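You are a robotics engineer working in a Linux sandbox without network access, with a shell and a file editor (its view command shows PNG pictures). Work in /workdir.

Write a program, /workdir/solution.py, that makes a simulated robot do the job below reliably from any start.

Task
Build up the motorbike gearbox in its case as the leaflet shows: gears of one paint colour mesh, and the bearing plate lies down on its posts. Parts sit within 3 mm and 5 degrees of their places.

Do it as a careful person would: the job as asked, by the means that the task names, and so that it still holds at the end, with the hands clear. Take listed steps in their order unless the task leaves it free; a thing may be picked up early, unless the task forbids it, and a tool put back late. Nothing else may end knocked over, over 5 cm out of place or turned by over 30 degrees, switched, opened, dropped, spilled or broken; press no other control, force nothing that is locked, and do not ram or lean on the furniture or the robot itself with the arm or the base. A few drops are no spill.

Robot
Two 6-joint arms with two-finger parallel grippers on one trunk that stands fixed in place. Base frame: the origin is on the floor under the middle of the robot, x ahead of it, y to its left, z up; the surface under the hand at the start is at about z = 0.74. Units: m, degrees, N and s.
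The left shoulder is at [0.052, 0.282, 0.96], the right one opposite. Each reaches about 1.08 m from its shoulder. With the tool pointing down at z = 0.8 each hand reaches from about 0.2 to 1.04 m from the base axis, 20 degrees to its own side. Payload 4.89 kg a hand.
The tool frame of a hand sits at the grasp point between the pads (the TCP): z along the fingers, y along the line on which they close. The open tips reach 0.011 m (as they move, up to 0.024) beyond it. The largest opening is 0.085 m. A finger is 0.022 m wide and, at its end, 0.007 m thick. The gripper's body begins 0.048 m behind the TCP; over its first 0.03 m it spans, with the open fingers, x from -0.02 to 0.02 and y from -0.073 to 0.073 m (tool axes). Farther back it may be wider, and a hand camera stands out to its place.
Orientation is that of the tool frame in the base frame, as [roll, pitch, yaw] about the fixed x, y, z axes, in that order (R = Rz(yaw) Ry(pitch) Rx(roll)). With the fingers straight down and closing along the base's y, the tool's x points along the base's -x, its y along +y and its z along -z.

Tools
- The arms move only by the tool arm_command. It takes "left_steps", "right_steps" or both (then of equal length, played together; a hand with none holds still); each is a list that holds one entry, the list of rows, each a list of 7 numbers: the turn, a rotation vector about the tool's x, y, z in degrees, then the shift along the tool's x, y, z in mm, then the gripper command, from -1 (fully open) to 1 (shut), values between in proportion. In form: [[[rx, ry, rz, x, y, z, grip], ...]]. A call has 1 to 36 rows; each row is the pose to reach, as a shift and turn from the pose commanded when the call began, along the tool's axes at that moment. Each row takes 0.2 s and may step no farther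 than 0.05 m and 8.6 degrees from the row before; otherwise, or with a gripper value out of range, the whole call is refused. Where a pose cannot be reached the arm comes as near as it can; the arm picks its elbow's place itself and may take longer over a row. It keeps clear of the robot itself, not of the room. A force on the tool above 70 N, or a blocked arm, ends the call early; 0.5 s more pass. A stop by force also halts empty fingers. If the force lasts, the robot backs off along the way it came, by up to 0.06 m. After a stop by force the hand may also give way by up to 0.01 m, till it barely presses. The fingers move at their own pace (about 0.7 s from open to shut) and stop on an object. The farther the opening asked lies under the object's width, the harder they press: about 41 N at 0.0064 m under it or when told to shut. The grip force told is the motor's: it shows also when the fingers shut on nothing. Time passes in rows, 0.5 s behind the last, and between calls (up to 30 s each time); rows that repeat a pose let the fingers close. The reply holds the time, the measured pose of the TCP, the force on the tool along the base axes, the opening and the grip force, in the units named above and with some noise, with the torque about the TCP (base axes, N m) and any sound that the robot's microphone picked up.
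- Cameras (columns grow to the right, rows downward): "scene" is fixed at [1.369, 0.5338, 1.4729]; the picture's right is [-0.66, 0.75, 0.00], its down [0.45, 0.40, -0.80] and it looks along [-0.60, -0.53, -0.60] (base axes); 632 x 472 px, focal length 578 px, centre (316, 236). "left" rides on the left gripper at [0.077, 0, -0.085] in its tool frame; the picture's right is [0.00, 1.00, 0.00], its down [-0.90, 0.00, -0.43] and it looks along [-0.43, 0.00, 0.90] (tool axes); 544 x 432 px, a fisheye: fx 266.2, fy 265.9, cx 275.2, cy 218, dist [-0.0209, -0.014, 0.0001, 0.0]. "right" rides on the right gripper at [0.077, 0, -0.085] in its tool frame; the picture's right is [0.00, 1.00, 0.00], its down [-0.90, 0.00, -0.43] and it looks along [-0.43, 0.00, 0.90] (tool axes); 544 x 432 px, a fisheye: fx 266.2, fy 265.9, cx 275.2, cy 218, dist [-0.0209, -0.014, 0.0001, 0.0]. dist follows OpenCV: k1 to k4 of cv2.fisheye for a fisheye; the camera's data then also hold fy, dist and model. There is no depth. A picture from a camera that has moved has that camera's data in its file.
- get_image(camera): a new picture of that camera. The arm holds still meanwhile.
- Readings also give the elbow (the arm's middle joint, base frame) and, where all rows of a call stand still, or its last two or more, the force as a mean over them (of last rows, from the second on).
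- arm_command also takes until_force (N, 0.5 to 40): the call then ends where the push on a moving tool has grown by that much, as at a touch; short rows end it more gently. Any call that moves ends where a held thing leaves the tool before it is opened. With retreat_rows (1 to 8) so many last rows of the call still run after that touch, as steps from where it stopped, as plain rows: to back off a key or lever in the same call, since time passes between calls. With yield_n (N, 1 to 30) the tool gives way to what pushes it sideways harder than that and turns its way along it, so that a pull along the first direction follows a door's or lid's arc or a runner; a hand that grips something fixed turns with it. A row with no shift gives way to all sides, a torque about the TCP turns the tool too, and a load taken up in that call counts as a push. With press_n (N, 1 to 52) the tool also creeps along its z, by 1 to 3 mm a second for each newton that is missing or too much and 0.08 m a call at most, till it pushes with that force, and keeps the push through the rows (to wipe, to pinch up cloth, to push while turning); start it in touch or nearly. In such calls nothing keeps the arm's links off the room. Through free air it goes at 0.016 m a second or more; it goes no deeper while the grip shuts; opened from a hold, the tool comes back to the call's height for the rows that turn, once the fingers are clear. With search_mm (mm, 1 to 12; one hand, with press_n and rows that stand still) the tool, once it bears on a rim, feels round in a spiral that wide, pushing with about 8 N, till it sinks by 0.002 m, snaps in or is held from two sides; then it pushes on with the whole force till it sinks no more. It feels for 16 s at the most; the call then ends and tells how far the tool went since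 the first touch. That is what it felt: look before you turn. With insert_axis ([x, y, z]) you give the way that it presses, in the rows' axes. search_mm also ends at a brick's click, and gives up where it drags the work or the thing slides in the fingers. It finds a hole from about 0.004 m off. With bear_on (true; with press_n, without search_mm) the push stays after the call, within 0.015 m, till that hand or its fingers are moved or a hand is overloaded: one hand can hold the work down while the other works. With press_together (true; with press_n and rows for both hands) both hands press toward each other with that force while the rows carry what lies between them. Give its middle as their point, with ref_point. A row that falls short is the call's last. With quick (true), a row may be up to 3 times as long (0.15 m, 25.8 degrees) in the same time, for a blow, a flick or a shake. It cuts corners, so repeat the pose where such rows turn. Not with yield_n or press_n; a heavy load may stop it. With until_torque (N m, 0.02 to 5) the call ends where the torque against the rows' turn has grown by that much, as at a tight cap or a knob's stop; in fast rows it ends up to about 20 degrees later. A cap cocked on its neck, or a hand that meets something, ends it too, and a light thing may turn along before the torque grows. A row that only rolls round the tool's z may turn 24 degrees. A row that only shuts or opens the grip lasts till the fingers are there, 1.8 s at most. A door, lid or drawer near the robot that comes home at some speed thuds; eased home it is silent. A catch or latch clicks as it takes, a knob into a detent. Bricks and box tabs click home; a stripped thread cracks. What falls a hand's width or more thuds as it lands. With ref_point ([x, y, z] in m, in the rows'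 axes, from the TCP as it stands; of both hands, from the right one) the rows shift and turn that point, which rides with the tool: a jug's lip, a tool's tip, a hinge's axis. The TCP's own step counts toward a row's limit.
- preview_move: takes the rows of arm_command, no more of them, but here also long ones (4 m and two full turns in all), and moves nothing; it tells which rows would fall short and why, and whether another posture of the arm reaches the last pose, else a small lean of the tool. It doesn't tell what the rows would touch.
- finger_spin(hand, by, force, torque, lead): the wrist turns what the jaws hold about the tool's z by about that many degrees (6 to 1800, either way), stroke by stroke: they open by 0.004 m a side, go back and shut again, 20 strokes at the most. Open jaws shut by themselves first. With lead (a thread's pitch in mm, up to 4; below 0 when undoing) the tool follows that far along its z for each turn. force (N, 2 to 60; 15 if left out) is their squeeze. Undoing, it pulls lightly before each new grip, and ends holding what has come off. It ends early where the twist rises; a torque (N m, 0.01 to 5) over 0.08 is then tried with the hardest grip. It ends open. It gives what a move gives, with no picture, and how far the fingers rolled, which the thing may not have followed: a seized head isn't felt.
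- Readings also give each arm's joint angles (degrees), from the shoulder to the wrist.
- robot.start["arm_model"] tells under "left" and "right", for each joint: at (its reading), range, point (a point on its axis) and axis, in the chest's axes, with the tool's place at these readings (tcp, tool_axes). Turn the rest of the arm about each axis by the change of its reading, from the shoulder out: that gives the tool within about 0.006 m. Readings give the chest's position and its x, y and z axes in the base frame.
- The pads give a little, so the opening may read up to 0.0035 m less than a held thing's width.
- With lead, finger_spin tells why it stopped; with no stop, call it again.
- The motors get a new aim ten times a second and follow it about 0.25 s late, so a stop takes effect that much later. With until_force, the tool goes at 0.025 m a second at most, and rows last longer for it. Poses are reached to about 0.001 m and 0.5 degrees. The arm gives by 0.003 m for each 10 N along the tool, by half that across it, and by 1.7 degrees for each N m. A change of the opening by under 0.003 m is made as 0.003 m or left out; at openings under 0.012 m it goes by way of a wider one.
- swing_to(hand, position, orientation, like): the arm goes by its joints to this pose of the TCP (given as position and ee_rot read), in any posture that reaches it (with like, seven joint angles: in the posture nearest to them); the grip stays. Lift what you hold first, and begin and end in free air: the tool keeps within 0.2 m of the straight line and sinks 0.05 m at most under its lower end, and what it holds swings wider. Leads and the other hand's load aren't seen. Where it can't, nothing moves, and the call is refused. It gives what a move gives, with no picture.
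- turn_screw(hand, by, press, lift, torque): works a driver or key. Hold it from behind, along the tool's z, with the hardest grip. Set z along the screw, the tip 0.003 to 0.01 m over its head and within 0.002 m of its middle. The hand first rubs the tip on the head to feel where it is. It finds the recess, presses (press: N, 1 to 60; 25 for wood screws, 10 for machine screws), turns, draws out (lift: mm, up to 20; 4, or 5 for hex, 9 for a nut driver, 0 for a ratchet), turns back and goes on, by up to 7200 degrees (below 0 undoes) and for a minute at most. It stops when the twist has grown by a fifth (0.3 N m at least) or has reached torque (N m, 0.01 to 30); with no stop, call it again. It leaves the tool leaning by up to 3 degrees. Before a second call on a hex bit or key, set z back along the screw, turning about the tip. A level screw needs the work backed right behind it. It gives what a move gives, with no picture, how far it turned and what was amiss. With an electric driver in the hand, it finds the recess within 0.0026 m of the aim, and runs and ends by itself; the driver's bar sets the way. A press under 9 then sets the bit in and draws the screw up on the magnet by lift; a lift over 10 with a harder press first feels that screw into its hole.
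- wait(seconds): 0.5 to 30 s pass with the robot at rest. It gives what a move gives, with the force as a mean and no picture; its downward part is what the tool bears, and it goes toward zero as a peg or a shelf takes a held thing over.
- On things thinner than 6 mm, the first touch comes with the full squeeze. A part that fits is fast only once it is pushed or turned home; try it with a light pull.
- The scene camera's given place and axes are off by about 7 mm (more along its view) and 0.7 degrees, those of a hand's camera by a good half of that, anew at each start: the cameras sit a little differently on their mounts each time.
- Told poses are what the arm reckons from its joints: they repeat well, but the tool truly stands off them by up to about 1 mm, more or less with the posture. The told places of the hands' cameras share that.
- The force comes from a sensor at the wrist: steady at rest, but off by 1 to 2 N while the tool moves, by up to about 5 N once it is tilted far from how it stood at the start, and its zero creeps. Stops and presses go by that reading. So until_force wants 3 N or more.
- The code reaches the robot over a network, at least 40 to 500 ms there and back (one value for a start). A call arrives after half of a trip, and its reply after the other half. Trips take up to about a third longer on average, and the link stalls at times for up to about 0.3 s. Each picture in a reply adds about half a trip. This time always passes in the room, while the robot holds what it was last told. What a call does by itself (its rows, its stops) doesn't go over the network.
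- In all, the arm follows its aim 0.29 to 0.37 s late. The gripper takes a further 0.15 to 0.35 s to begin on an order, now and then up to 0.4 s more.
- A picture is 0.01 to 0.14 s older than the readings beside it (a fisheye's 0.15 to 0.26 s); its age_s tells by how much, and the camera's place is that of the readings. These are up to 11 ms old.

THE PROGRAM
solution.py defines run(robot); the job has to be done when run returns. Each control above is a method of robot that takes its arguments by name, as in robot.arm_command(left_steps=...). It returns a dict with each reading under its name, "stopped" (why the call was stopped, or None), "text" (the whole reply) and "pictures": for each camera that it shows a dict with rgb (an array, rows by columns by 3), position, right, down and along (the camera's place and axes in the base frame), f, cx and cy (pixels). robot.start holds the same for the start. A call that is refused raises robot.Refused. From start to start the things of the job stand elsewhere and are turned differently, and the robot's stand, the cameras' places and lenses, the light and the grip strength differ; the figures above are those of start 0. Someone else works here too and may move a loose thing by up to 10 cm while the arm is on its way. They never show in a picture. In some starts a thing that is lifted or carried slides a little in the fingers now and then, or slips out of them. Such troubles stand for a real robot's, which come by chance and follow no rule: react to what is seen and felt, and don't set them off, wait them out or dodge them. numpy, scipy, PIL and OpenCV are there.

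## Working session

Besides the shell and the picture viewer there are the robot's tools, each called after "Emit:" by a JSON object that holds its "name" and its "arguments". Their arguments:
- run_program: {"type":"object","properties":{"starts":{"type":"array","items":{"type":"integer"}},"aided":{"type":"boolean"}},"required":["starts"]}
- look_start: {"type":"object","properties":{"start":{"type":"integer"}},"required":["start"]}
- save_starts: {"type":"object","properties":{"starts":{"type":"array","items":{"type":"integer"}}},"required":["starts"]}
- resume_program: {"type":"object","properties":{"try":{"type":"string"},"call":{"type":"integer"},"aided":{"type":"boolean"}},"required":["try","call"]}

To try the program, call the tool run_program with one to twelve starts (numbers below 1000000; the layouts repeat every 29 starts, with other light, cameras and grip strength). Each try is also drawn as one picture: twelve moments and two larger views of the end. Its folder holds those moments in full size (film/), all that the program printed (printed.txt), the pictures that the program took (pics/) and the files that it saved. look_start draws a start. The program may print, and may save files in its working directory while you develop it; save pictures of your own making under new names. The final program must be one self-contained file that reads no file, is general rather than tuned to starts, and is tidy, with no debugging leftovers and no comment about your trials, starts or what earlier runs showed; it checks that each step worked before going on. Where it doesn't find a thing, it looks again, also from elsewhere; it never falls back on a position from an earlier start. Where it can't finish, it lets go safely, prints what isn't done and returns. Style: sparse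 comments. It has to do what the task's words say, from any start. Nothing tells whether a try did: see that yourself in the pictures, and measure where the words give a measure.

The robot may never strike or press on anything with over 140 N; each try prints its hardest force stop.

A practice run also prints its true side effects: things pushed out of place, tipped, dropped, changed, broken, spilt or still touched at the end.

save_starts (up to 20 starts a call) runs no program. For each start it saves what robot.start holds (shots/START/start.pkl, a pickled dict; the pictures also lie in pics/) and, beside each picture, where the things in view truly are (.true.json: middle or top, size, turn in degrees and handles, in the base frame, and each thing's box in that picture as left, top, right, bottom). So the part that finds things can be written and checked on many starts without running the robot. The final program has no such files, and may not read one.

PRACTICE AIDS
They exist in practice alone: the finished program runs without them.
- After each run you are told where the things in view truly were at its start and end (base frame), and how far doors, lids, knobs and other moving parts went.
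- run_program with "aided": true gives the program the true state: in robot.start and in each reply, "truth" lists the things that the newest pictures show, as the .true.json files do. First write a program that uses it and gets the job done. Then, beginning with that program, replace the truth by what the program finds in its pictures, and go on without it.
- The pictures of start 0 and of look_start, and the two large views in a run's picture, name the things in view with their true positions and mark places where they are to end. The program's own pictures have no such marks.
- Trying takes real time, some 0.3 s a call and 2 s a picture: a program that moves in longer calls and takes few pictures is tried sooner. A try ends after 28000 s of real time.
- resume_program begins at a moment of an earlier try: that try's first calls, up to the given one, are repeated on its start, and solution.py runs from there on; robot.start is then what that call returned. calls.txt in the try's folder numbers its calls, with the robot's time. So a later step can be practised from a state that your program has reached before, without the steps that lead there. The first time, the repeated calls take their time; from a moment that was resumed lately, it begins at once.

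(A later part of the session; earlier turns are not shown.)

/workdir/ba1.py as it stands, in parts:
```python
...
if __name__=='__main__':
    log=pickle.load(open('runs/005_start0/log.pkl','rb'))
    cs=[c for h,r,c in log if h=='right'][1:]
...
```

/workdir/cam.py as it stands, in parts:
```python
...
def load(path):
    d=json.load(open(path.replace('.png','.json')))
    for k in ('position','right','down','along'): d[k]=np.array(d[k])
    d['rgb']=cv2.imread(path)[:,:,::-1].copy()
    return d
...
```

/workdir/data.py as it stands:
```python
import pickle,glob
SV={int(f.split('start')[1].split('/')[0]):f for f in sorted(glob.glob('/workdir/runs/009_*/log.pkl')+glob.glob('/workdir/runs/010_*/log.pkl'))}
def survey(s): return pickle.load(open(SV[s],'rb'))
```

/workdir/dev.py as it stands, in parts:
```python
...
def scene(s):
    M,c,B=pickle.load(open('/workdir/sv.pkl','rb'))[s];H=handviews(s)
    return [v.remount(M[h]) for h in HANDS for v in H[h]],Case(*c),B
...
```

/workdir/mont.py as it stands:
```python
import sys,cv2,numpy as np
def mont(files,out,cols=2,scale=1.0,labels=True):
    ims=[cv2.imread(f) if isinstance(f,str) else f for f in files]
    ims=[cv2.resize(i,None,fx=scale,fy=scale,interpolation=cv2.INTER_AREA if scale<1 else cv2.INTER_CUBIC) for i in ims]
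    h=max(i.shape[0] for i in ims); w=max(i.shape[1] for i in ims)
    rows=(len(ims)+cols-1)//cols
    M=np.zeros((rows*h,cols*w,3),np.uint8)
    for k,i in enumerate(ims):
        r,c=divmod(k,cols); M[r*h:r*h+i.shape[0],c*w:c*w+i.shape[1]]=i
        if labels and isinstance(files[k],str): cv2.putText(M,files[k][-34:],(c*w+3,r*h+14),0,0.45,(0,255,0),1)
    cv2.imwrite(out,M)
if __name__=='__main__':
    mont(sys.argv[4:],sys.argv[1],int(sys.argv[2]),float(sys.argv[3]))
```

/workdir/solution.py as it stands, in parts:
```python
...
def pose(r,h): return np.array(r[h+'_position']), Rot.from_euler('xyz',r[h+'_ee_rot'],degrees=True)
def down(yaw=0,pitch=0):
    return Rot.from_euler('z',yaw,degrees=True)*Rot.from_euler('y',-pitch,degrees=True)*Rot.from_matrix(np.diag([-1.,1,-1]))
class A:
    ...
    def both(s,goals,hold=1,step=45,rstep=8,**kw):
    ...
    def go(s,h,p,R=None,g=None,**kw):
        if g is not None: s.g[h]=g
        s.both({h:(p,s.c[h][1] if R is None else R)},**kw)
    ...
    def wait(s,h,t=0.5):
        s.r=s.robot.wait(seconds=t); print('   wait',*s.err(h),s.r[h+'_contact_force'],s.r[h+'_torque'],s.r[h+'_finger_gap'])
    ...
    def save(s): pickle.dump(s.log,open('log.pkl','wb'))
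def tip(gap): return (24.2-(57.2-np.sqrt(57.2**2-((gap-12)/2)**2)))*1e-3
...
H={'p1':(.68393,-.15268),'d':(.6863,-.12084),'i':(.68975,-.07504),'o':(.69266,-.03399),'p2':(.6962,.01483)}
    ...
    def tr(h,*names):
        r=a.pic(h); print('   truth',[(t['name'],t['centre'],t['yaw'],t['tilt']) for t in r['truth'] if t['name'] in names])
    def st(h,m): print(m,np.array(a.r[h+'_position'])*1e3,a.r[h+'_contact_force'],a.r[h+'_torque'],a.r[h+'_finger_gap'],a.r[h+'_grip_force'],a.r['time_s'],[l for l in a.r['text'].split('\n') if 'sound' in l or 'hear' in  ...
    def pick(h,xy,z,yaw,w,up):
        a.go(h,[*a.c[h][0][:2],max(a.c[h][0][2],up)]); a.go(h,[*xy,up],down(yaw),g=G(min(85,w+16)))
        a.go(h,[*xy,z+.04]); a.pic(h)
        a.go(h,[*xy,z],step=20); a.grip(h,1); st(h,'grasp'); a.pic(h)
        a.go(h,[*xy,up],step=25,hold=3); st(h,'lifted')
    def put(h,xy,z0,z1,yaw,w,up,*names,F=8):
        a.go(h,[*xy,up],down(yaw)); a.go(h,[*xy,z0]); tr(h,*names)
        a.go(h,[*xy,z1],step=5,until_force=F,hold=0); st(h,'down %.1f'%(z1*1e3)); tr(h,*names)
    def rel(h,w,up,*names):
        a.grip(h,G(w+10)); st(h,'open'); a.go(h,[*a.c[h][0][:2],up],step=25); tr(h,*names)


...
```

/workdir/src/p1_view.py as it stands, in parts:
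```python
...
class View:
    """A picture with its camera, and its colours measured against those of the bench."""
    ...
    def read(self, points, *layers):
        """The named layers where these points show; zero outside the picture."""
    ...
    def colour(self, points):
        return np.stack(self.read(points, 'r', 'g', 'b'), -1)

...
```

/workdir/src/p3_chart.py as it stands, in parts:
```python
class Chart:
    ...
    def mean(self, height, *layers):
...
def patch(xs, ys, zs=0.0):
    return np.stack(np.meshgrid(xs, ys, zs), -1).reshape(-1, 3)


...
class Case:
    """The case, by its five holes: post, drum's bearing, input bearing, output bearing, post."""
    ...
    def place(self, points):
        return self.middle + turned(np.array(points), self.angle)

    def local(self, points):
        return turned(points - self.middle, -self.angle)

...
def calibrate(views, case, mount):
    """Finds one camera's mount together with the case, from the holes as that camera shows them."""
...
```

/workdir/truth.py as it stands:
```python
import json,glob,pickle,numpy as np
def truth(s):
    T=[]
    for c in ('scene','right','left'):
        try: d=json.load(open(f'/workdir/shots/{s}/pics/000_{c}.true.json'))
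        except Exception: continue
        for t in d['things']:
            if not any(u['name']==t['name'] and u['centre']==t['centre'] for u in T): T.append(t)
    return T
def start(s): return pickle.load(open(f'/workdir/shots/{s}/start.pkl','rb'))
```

Emit:
{"name": "resume_program", "arguments": {"try": "011_start0", "call": 115, "aided": true}}

```text
start 0: the program ran to its end; ended at 264 s after 22 calls; force stops 0; side effects: gb dowel0 is still touched; picture: runs/012_start0/film.png
truly, at the start (base frame, m): input shaft middle [0.61, 0.133, 0.795], turned 82.0 degrees; output shaft middle [0.664, 0.125, 0.795], turned 82.0 degrees; selector drum middle [0.921, 0.174, 0.789], turned -124.0 degrees; first input gear middle [0.545, -0.251, 0.746], turned -178.0 degrees; first output gear middle [0.925, -0.139, 0.746], turned 167.0 degrees; second input gear middle [0.697, -0.306, 0.746], turned 141.0 degrees; second output gear middle [0.588, -0.018, 0.746], turned -135.0 degrees; third input gear middle [0.476, -0.354, 0.746], turned -78.0 degrees; third output gear middle [0.58, -0.141, 0.746], turned 57.0 degrees; fourth input gear middle [0.879, 0.021, 0.746], turned 153.0 degrees; fourth output gear middle [0.754, -0.227, 0.746], turned 151.0 degrees; thrust collar middle [0.777, -0.027, 0.745], turned -24.0 degrees; case dowel middle [0.865, -0.056, 0.753], turned 180.0 degrees; thrust collar middle [0.802, -0.088, 0.745], turned -178.0 degrees; case dowel middle [0.784, -0.143, 0.753], turned -119.0 degrees; bearing plate middle [0.782, 0.272, 0.745], turned 20.0 degrees
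truly, at the end (base frame, m): input shaft middle [0.69, -0.075, 0.801], turned -4.0 degrees; output shaft middle [0.693, -0.034, 0.801], turned -5.0 degrees; selector drum middle [0.921, 0.174, 0.789], turned -124.0 degrees; first input gear middle [0.545, -0.251, 0.746], turned -178.0 degrees; first output gear middle [0.925, -0.139, 0.746], turned 167.0 degrees; second input gear middle [0.69, -0.075, 0.783], turned -134.0 degrees; second output gear middle [0.693, -0.034, 0.783], turned -50.0 degrees; third input gear middle [0.69, -0.074, 0.795], turned 8.0 degrees; third output gear middle [0.692, -0.033, 0.795], turned 144.0 degrees; fourth input gear middle [0.879, 0.021, 0.746], turned 153.0 degrees; fourth output gear middle [0.754, -0.227, 0.746], turned 151.0 degrees; thrust collar middle [0.777, -0.027, 0.745], turned -24.0 degrees; case dowel middle [0.696, 0.015, 0.837], turned -95.0 degrees; thrust collar middle [0.802, -0.088, 0.745], turned -178.0 degrees; case dowel middle [0.784, -0.143, 0.753], turned -119.0 degrees; bearing plate middle [0.782, 0.272, 0.745], turned 20.0 degrees
] [0.01, 0.19, 0.01] 0.0099 41.0 236.7 []
None
   truth [('case dowel', [0.696, 0.015, 0.837], -95.0, 1), ('case dowel', [0.784, -0.143, 0.753], -119.0, 0)]
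press 40 [696.3  15.  860.9] [-8.9, -6.5, 39.7] [-0.03, 0.31, 0.01] 0.0099 40.9 240.3 []
None
   truth [('case dowel', [0.696, 0.015, 0.837], -95.0, 0), ('case dowel', [0.784, -0.143, 0.753], -119.0, 0)]
press 50 [696.3  15.  860.9] [-11.2, -7.8, 49.3] [-0.06, 0.39, 0.01] 0.0099 40.8 244.0 []
None
   truth [('case dowel', [0.696, 0.015, 0.837], -95.0, 0), ('case dowel', [0.784, -0.143, 0.753], -119.0, 0)]
time_s: 244.0
left_position: [0.4485, 0.4991, 1.1007]
left_ee_rot: [-179.9, 0.1, 179.9]
left_contact_force: [-0.1, 0.1, -0.4]
left_mean force: [-0.37, 0.34, -0.14]
left_torque: [-0.03, 0.0, 0.01]
left_finger_gap: 0.0228
left_grip_force: 0.0
left_joint angles: [-31.3, -15.9, 0.0, 109.8, 93.9, 89.9, -31.3]
left_elbow: [-0.0361, 0.3541, 1.3691]
right_position: [0.6963, 0.015, 0.8609]
right_ee_rot: [-179.7, 0.2, -94.3]
right_contact_force: [-11.2, -7.8, 49.3]
right_mean force: [-11.12, -7.57, 48.58]
right_torque: [-0.06, 0.39, 0.01]
right_finger_gap: 0.0099
right_grip_force: 40.8
right_joint angles: [24.3, 45.0, 0.0, 68.9, 114.1, 89.9, -61.4]
right_elbow: [0.3311, -0.29, 1.26]
right joints allow a turn about the tool's z of: [230.0, -110.0]
chest position: [-0.0011, -0.0002, 0.9602]
chest axes: [[1.0, 0.0, 0.0014], [0.0, 1.0, 0.0002], [-0.0014, -0.0002, 1.0]]
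open [696.4  15.1 860.9] [-0.4, -1.1, 0.2] [0.14, -0.05, 0.01] 0.0195 0.1 247.3 []
   truth [('case dowel', [0.696, 0.015, 0.837], -95.0, 1), ('case dowel', [0.784, -0.143, 0.753], -119.0, 0)]
go r [696.2   14.83 840.  ] [ 0.3   0.17 35.  ] [-0.07  0.41  0.1 ] [-1.1, -0.1, 0.4] 0.0 33.5 stopped in row 3 (right hand): the force on the tool changed by as much as was asked; the 
touch [696.5  15.  875. ] [-1.1, -0.1, 0.4] [0.0, -0.13, 0.0] 0.0 33.5 253.5 []
press 20 [696.5  15.  874.9] [-5.3, -2.9, 19.1] [-0.06, 0.02, -0.01] 0.0 31.0 256.3 []
None
   truth [('case dowel', [0.696, 0.015, 0.837], -95.0, 1), ('case dowel', [0.784, -0.143, 0.753], -119.0, 0)]
press 40 [696.4  15.  874.8] [-10.2, -5.6, 40.2] [-0.15, 0.17, -0.02] 0.0 30.9 259.7 []
None
   truth [('case dowel', [0.696, 0.015, 0.837], -95.0, 1), ('case dowel', [0.784, -0.143, 0.753], -119.0, 0)]
press 50 [696.4  15.  874.7] [-12.4, -7.1, 49.8] [-0.15, 0.21, 0.01] 0.0 31.1 263.2 []
None
   truth [('case dowel', [0.696, 0.015, 0.837], -95.0, 1), ('case dowel', [0.784, -0.143, 0.753], -119.0, 0)]
```

```bash
cd /workdir && head -9 runs/012_start0/printed.txt | cut -c1-190
python3 - <<'E'
s=open('runs/011_start0/solution.py').read()
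i=s.index("    for xy,k,F in")
s=s[:i]+'''
    h='right'; a.g[h]=1; a.wait(h); a.c[h]=pose(a.r,h); a.c['left']=pose(a.r,'left')
    rel('right',9.5,.90,'case dowel')
    for k in ('p1','p2'):
        a.g[h]=1
        a.go(h,[*H[k],.90])
        a.go(h,[*H[k],.87],step=5,until_force=5,hold=0); st(h,'touch')
        for F in (15,25,48):
            a.r=robot.arm_command(right_steps=[[[0,0,0,0,0,0,1]]*6],press_n=F); st(h,'press %d'%F); a.c[h]=pose(a.r,h)
        a.go(h,[*H[k],.90],down(85.8)); tr(h,'case dowel')
    z=.743+tip(24); off=z-.74
    pick('right',(.802,-.088),z,0,24,.93)
    put('right',H['o'],.856+off,.795+off,85.8,24,.93,'thrust collar'); rel('right',24,.93,'thrust collar')
    a.go('right',[.68,-.2,1.1],down());a.go('right',[.45,-.5,1.1],down())
    a.go('left',[.8,.2,1.1],down());a.go('left',[.8,.2,.95],down())
    z=.808+tip(29.5); off=z-.74
    a.go('left',[.85,.2,.9],down())
    pick('left',(.921,.174),z,0,29.5,.9)
    a.go('left',[.8,.2,.98],down())
    put('left',H['d'],.856+off,.748+off,-94.2,29.5,.98,'selector drum'); rel('left',29.5,.95,'selector drum')
    z=.742+tip(40); off=z-.74
    pick('left',(.782,.272),z,20,40,.95)
    a.save()
    put('left',(.69007,-.06892),.86+off,.83+off,85.8,40,.95,'bearing plate')
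    a.wait('left');h='left'
    for F in (10,20,40):
        a.r=robot.arm_command(left_steps=[[[0,0,0,0,0,0,1]]*6],press_n=F); st(h,'press %d'%F); a.c[h]=pose(a.r,h);tr(h,'bearing plate')
    rel('left',40,.95,'bearing plate','case dowel','selector drum','input shaft','output shaft')
    a.save()
'''
open('solution.py','w').write(s)
E
```

```text
   wait [0. 0. 0.] [0. 0. 0.] [-1.9, -1.2, 6.9] [0.01, -0.06, 0.02] 0.0099
press 10 [696.5  14.9 875.1] [-2.5, -1.3, 8.7] [-0.02, -0.08, 0.02] 0.0099 40.4 229.7 []
None
   truth [('case dowel', [0.697, 0.016, 0.848], -95.0, 1), ('case dowel', [0.784, -0.143, 0.753], -119.0, 0)]
press 20 [696.4  14.6 867.5] [-3.6, -2.6, 16.3] [-0.01, 0.01, 0.01] 0.0099 41.0 233.2 []
None
   truth [('case dowel', [0.696, 0.015, 0.84], -95.0, 1), ('case dowel', [0.784, -0.143, 0.753], -119.0, 0)]
press 30 [696.3  15.  860.9] [-7.1, -5.3, 30.4] [0.01, 0.19, 0.01] 0.0099 41.0 236.7 []
None
```

Emit:
{"name": "resume_program", "arguments": {"try": "011_start0", "call": 134, "aided": true}}

```text
start 0: the program ran to its end; ended at 414 s after 79 calls; force stops 0; side effects: none; picture: runs/013_start0/film.png
truly, at the start (base frame, m): input shaft middle [0.61, 0.133, 0.795], turned 82.0 degrees; output shaft middle [0.664, 0.125, 0.795], turned 82.0 degrees; selector drum middle [0.921, 0.174, 0.789], turned -124.0 degrees; first input gear middle [0.545, -0.251, 0.746], turned -178.0 degrees; first output gear middle [0.925, -0.139, 0.746], turned 167.0 degrees; second input gear middle [0.697, -0.306, 0.746], turned 141.0 degrees; second output gear middle [0.588, -0.018, 0.746], turned -135.0 degrees; third input gear middle [0.476, -0.354, 0.746], turned -78.0 degrees; third output gear middle [0.58, -0.141, 0.746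], turned 57.0 degrees; fourth input gear middle [0.879, 0.021, 0.746], turned 153.0 degrees; fourth output gear middle [0.754, -0.227, 0.746], turned 151.0 degrees; thrust collar middle [0.777, -0.027, 0.745], turned -24.0 degrees; case dowel middle [0.865, -0.056, 0.753], turned 180.0 degrees; thrust collar middle [0.802, -0.088, 0.745], turned -178.0 degrees; case dowel middle [0.784, -0.143, 0.753], turned -119.0 degrees; bearing plate middle [0.782, 0.272, 0.745], turned 20.0 degrees
truly, at the end (base frame, m): input shaft middle [0.69, -0.075, 0.801], turned -4.0 degrees; output shaft middle [0.693, -0.034, 0.801], turned -5.0 degrees; selector drum middle [0.687, -0.12, 0.801], turned 142.0 degrees; first input gear middle [0.545, -0.251, 0.746], turned -178.0 degrees; first output gear middle [0.925, -0.139, 0.746], turned 167.0 degrees; second input gear middle [0.69, -0.075, 0.783], turned -135.0 degrees; second output gear middle [0.693, -0.034, 0.783], turned -50.0 degrees; third input gear middle [0.69, -0.075, 0.795], turned 8.0 degrees; third output gear middle [0.693, -0.033, 0.795], turned 144.0 degrees; fourth input gear middle [0.879, 0.021, 0.746], turned 153.0 degrees; fourth output gear middle [0.754, -0.227, 0.746], turned 151.0 degrees; thrust collar middle [0.777, -0.027, 0.745], turned -24.0 degrees; case dowel middle [0.722, 0.086, 0.745], turned -125.0 degrees; thrust collar middle [0.693, -0.034, 0.805], turned -94.0 degrees; case dowel middle [0.684, -0.152, 0.837], turned -34.0 degrees; bearing plate middle [0.78, 0.273, 0.745], turned 21.0 degrees
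0.034 0.0 321.0 []
   truth [('thrust collar', [0.777, -0.027, 0.745], -24.0, 0), ('thrust collar', [0.693, -0.034, 0.805], -94.0, 0)]
grasp [921.4 174.2 832.5] [0.3, 0.8, 0.9] [-0.05, 0.05, 0.01] 0.0297 41.2 348.5 []
lifted [921.5 173.9 900.3] [1.2, 1.6, -1.9] [-0.24, 0.18, 0.0] 0.029 41.2 351.6 []
   truth [('selector drum', [0.687, -0.121, 0.902], 142.0, 0)]
go l [ 686.3  -120.84  839.53] [ 0.4  -0.06  7.27] [ 0.09 -0.11  0.3 ] [1.1, 1.5, 1.6] 0.029 41.0 stopped in row 22 (left hand): the force on the tool changed by as much as was asked; the 
down 839.5 [ 686.7 -120.9  846.8] [1.1, 1.5, 1.6] [-0.21, 0.26, 0.0] 0.029 41.0 365.5 []
   truth [('selector drum', [0.687, -0.121, 0.801], 142.0, 0)]
open [ 686.7 -120.9  846.7] [1.1, 0.8, 1.2] [-0.13, 0.18, 0.0] 0.0396 0.0 368.1 []
   truth [('selector drum', [0.687, -0.12, 0.801], 142.0, 0)]
grasp [782.5 271.6 764. ] [0.7, 1.2, 0.0] [-0.23, 0.24, 0.01] 0.0399 40.3 384.7 []
go l [782. 272. 950.] [ 0.  -0.2 -0.2] [ 0.13 -0.06 -0.2 ] [0.3, 0.4, 0.4] 0.0297 0.1 stopped in row 10 (left hand): the held thing left the tool; the commanded pose is now the
lifted [782.  271.8 949.8] [0.3, 0.4, 0.4] [-0.08, 0.06, 0.0] 0.0297 0.1 388.3 ['heard: thud']
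   truth [('bearing plate', [0.78, 0.273, 0.745], 21.0, 0)]
go l [690.07 -68.92 854.46] [-0.67  0.42 19.34] [ 0.29 -0.12 -0.2 ] [0.1, 1.4, 1.0] 0.0 30.6 stopped in row 5 (left hand): the force on the tool changed by as much as was asked; the c
down 854.5 [689.4 -68.5 873.8] [0.1, 1.4, 1.0] [-0.2, 0.06, 0.01] 0.0 30.6 396.1 []
   truth [('bearing plate', [0.78, 0.273, 0.745], 21.0, 0)]
   wait [0.1 0.  0.1] [ 0.29 -0.12 -0.2 ] [0.7, 0.9, 0.2] [-0.13, 0.12, 0.01] 0.0
press 10 [689.4 -68.4 873.8] [0.6, 1.2, 9.2] [-0.2, 0.18, 0.0] 0.0 30.8 401.0 []
   truth [('bearing plate', [0.78, 0.273, 0.745], 21.0, 0)]
press 20 [690.2 -69.2 873.6] [-0.3, 1.4, 19.8] [-0.24, 0.23, 0.01] 0.0 30.8 404.2 []
   truth [('bearing plate', [0.78, 0.273, 0.745], 21.0, 0)]
press 40 [690.7 -69.5 873.6] [-3.5, 3.5, 40.1] [-0.31, 0.28, 0.01] 0.0 31.2 407.3 []
   truth [('bearing plate', [0.78, 0.273, 0.745], 21.0, 0)]
open [691.2 -69.8 874.3] [0.7, 1.4, 0.7] [-0.21, 0.11, 0.01] 0.0502 0.1 410.8 []
   truth [('input shaft', [0.69, -0.075, 0.801], -4.0, 0), ('output shaft', [0.693, -0.034, 0.801], -5.0, 0), ('selector drum', [0.687, -0.12, 0.801], 142.0, 0), ('case dowel', [0.722, 0.086, 0.745], -125.0, 90), ('case dowel', [0.684, -0.152, 0.837], -34.0, 2), ('bearing plate', [0.78, 0.273, 0.745], 21.0, 0)]
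```

```bash
cd /workdir && head -19 runs/013_start0/printed.txt | cut -c1-170
```

```text
   wait [0. 0. 0.] [0. 0. 0.] [-0.7, -2.7, 7.2] [-0.11, -0.18, 0.01] 0.0099
open [ 684.1 -152.9  875.1] [-1.1, 0.0, 0.9] [-0.01, -0.14, 0.01] 0.0195 0.1 262.9 []
   truth [('case dowel', [0.697, 0.016, 0.848], -95.0, 1), ('case dowel', [0.684, -0.152, 0.847], -34.0, 0)]
go r [ 683.93 -152.68  870.  ] [-0.43  0.48 14.8 ] [0. 0. 0.] [-0.9, 0.1, 1.7] 0.0 32.7 stopped in row 5 (right hand): the force on the tool changed by as much as was ask
touch [ 683.5 -152.2  884.8] [-0.9, 0.1, 1.7] [-0.01, -0.13, 0.01] 0.0 32.7 269.3 []
press 15 [ 683.6 -152.5  884.6] [-4.1, -1.5, 15.4] [0.01, -0.13, 0.02] 0.0 31.0 271.6 []
press 25 [ 684.  -152.2  879.1] [-3.6, -0.4, 23.6] [-0.04, -0.05, 0.0] 0.0 30.8 273.9 []
press 48 [ 684.  -152.1  874.5] [-8.5, -3.9, 48.3] [-0.16, 0.21, 0.02] 0.0 30.6 276.3 []
   truth [('case dowel', [0.697, 0.016, 0.848], -95.0, 1), ('case dowel', [0.684, -0.152, 0.837], -34.0, 2)]
go r [696.2   14.83 870.  ] [-1.5  -0.13 -9.3 ] [0.02 0.3  0.3 ] [-1.1, -0.4, 2.3] 0.0 33.2 stopped in row 6 (right hand): the force on the tool changed by as much as was
touch [694.7  14.7 860.7] [-1.1, -0.4, 2.3] [0.05, -0.13, -0.01] 0.0 33.2 283.1 []
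press 15 [694.6  14.7 860.7] [-4.2, -2.3, 14.8] [-0.01, -0.04, -0.02] 0.0 33.0 285.5 []
press 25 [694.6  14.7 860.6] [-6.3, -3.5, 24.2] [-0.08, 0.05, -0.02] 0.0 32.9 287.9 []
press 48 [694.6  14.7 860.6] [-12.4, -7.2, 48.9] [-0.18, 0.2, 0.0] 0.0 32.9 290.3 []
   truth [('case dowel', [0.722, 0.086, 0.745], -125.0, 90), ('case dowel', [0.684, -0.152, 0.837], -34.0, 2)]
grasp [802.7 -87.7 764.8] [-8.4, -3.4, 43.4] [-0.17, 0.12, 0.01] 0.0228 40.0 305.4 []
lifted [801.9 -88.6 904.8] [-0.9, -0.3, -0.2] [0.03, -0.12, 0.0] 0.0228 39.2 309.3 []
   truth [('thrust collar', [0.777, -0.027, 0.745], -24.0, 0), ('thrust collar', [0.692, -0.035, 0.839], -94.0, 0)]
go r [692.66 -33.99 821.88] [ 0.34 -0.01  3.22] [-0.07  0.41 -0.3 ] [-1.5, -0.5, 1.1] 0.0228 39.2 stopped in row 10 (right hand): the force on the tool changed by as much
```

```bash
cd /workdir
rm -f v/a.png; python3 - <<'E'
from dev import *
L=pickle.load(open('runs/005_start0/log.pkl','rb'))
V=[View(p) for h,r,p in L[1:15]]
m,c,n=calibrate(V,Case((.69,-.069),85.8),np.zeros(6));print(m,c.middle,c.angle,n)
V=[V[k] for k in (1,2,3,7,8,5,9)]
def sweep(P,name):
    zs=np.arange(0,.04,.0005);S=[]
    for z in zs:
        X=[(v.read(c.place(P+z*UP),'grey'),v.read(c.place(P+z*UP),'clear').min()) for v in V]
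        X=[(x-x.mean())/x.std() for x,k in X if k>.9];S.append(np.mean(np.mean(X,0)**2))
    S=np.array(S);k=[i for i in range(1,len(S)-1) if S[i]>=S[max(i-3,0):i+4].max()];print(name,len(X),[(zs[i]*1e3,S[i].round(2)) for i in k])
for s in(1,-1):
    sweep(patch(np.arange(-.04,.04,.001),s*np.arange(.046,.052,.0003)),'wall')
sweep(patch(np.arange(-.02,.01,.0005),np.arange(.022,.034,.001)),'rib')
I=[]
for z in (.008,.02):
    P=c.place(patch(np.arange(-.125,.125,.0004),np.arange(-.08,.08,.0004),z)).reshape(400,625,3)
    I.append(np.hstack([np.uint8(255*(v.colour(P)[...,::-1]/255)**.6) for v in (V[0],V[2])]))
cv2.imwrite('v/a.png',np.vstack(I))
E
```

```text
[ 4.55   1.293 -2.999  0.051 -0.28   0.56 ] [ 0.69  -0.069  0.74 ] 85.8297546396206 63
wall 7 [(np.float64(9.000000000000002), np.float32(0.63)), (np.float64(26.5), np.float32(0.97))]
wall 7 [(np.float64(17.5), np.float32(0.76)), (np.float64(27.0), np.float32(0.96))]
rib 7 [(np.float64(20.5), np.float32(0.94))]
```

View /workdir/v/a.png

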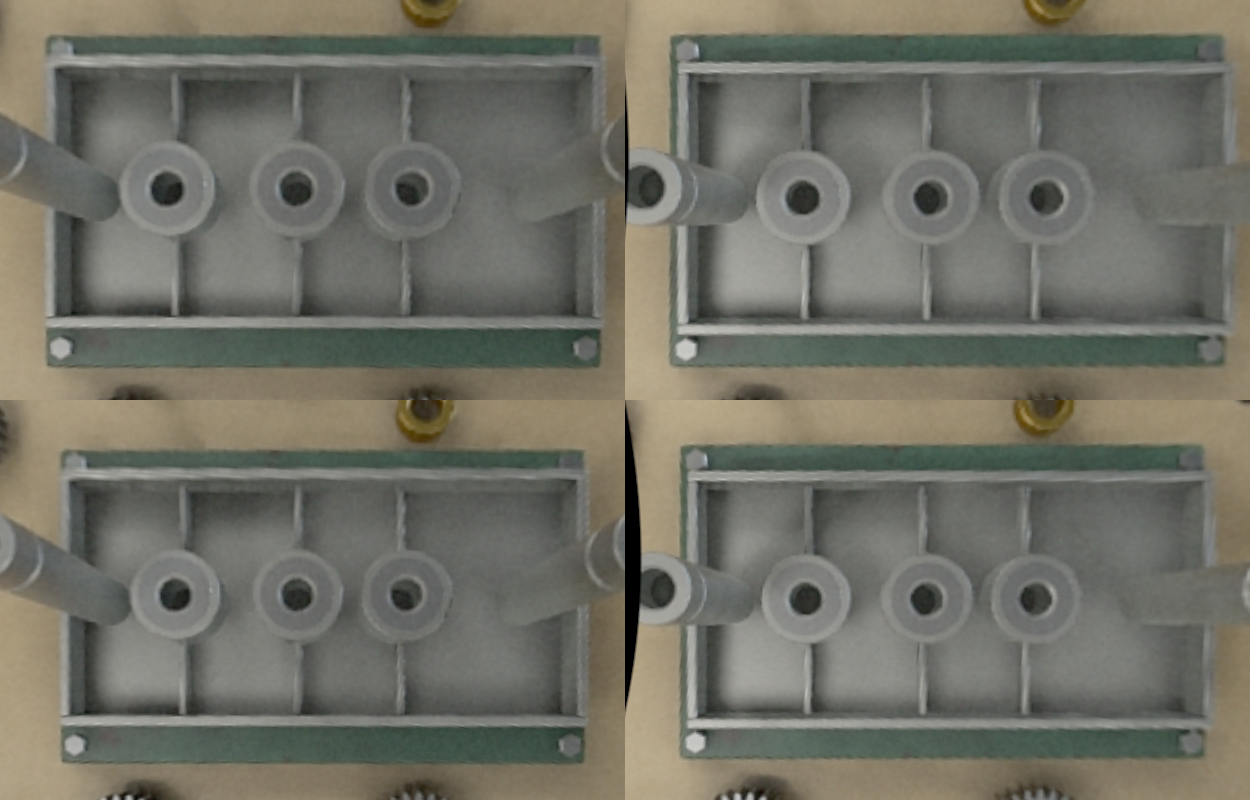

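```bash
cd /workdir && python3 - <<'E'
s=open('runs/011_start0/solution.py').read()
i=s.index("    for xy,k,F in")
s=s[:i]+'''
    h='right'; a.g[h]=1
    a.both({'right':([.66,-.15,1.08],down()),'left':([.45,.5,1.1],down())})
    c,s=np.cos(np.radians(85.83)),np.sin(np.radians(85.83))
    for n,u,v,yaw in(('wall',10,-49,0),('floor',62,-29,0),('rib',-2,-32,0),('floor2',-25,-32,0),('base',10,-61,85.8),('boss',35,-13,85.8),('endwall',106,-35,0)):
        xy=np.array([.69007,-.06892])+np.array([u*c-v*s,u*s+v*c])*1e-3
        a.go(h,[*xy,.88],down(yaw-4.2*(yaw==0))); a.go(h,[*xy,.755],step=5,until_force=5,hold=0); print(n,round(a.r[h+'_position'][2]*1e3-24.8,1)); a.go(h,[*xy,.88])
'''
open('solution.py','w').write(s)
from dev import *
for s in (5,11):
    V,c,B=scene(s)
    print([(t['name'],c.local(np.array(t['centre']))*1e3) for t in truth(s) if t['foot_top_z'][0]>.743 and 'shaft' not in t['name']])
E
```

```text
[('case dowel', array([-88.48 ,  64.995,  19.   ])), ('case dowel', array([62.476, 58.813, 19.   ]))]
[('selector drum', array([104.976,  62.058,  55.   ]))]
```

Emit:
{"name": "run_program", "arguments": {"starts": [0], "aided": true}}

```text
start 0: the program ran to its end; ended at 71 s after 22 calls; force stops 0; side effects: none; picture: runs/014_start0/film.png
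truly, at the start (base frame, m): input shaft middle [0.61, 0.133, 0.795], turned 82.0 degrees; output shaft middle [0.664, 0.125, 0.795], turned 82.0 degrees; selector drum middle [0.921, 0.174, 0.789], turned -124.0 degrees; first input gear middle [0.545, -0.251, 0.746], turned -178.0 degrees; first output gear middle [0.925, -0.139, 0.746], turned 167.0 degrees; second input gear middle [0.697, -0.306, 0.746], turned 141.0 degrees; second output gear middle [0.588, -0.018, 0.746], turned -135.0 degrees; third input gear middle [0.476, -0.354, 0.746], turned -78.0 degrees; third output gear middle [0.58, -0.141, 0.746], turned 57.0 degrees; fourth input gear middle [0.879, 0.021, 0.746], turned 153.0 degrees; fourth output gear middle [0.754, -0.227, 0.746], turned 151.0 degrees; thrust collar middle [0.777, -0.027, 0.745], turned -24.0 degrees; case dowel middle [0.865, -0.056, 0.753], turned 180.0 degrees; thrust collar middle [0.802, -0.088, 0.745], turned -178.0 degrees; case dowel middle [0.784, -0.143, 0.753], turned -119.0 degrees; bearing plate middle [0.782, 0.272, 0.745], turned 20.0 degrees
truly, at the end (base frame, m): input shaft middle [0.61, 0.133, 0.795], turned 82.0 degrees; output shaft middle [0.664, 0.125, 0.795], turned 82.0 degrees; selector drum middle [0.921, 0.174, 0.789], turned -124.0 degrees; first input gear middle [0.545, -0.251, 0.746], turned -178.0 degrees; first output gear middle [0.925, -0.139, 0.746], turned 167.0 degrees; second input gear middle [0.697, -0.306, 0.746], turned 141.0 degrees; second output gear middle [0.588, -0.018, 0.746], turned -135.0 degrees; third input gear middle [0.476, -0.354, 0.746], turned -78.0 degrees; third output gear middle [0.58, -0.141, 0.746], turned 57.0 degrees; fourth input gear middle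 [0.879, 0.021, 0.746], turned 153.0 degrees; fourth output gear middle [0.754, -0.227, 0.746], turned 151.0 degrees; thrust collar middle [0.777, -0.027, 0.745], turned -24.0 degrees; case dowel middle [0.865, -0.056, 0.753], turned 180.0 degrees; thrust collar middle [0.802, -0.088, 0.745], turned -178.0 degrees; case dowel middle [0.784, -0.143, 0.753], turned -119.0 degrees; bearing plate middle [0.782, 0.272, 0.745], turned 20.0 degrees
go r [739.67 -62.51 755.  ] [ 0.13 -0.09 35.5 ] [ 0.21  0.08 -0.1 ] [-1.6, -0.4, 1.4] 0.0 33.4 stopped in row 21 (right hand): the force on the tool changed by as much as was asked; the
wall 765.7
go r [723.5   -9.19 755.  ] [ 0.1   0.49 21.6 ] [ 0.1  -0.01 -0.1 ] [-0.9, -0.3, 2.2] 0.0 32.4 stopped in row 24 (right hand): the force on the tool changed by as much as was asked; the
floor 751.8
go r [721.84 -73.24 755.  ] [ 0.26 -0.66 21.6 ] [ 0.1  -0.01 -0.1 ] [-0.4, 0.4, 2.1] 0.0 32.7 stopped in row 24 (right hand): the force on the tool changed by as much as was asked; the
rib 751.8
go r [720.17 -96.18 755.  ] [-0.57 -0.02 21.6 ] [ 0.1  -0.01 -0.1 ] [-0.6, 0.9, 2.0] 0.0 33.1 stopped in row 24 (right hand): the force on the tool changed by as much as was asked; the
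floor2 751.8
go r [751.64 -63.38 755.  ] [ 1.66 -0.02 24.6 ] [0.01 0.1  0.  ] [2.4, -0.9, -1.7] 0.0 33.2 stopped in row 23 (right hand): the force on the tool changed by as much as was asked; the
base 754.8
go r [705.58 -34.96 755.  ] [-1.28  0.16 41.7 ] [0.01 0.2  0.  ] [-1.2, -0.4, 1.5] 0.0 33.0 stopped in row 20 (right hand): the force on the tool changed by as much as was asked; the
boss 771.9
go r [732.69  34.25 755.  ] [-0.09 -0.55 35.6 ] [-0.09  0.11 -0.2 ] [-1.1, -0.9, 1.5] 0.0 32.9 stopped in row 21 (right hand): the force on the tool changed by as much as was asked; the
endwall 765.8
```

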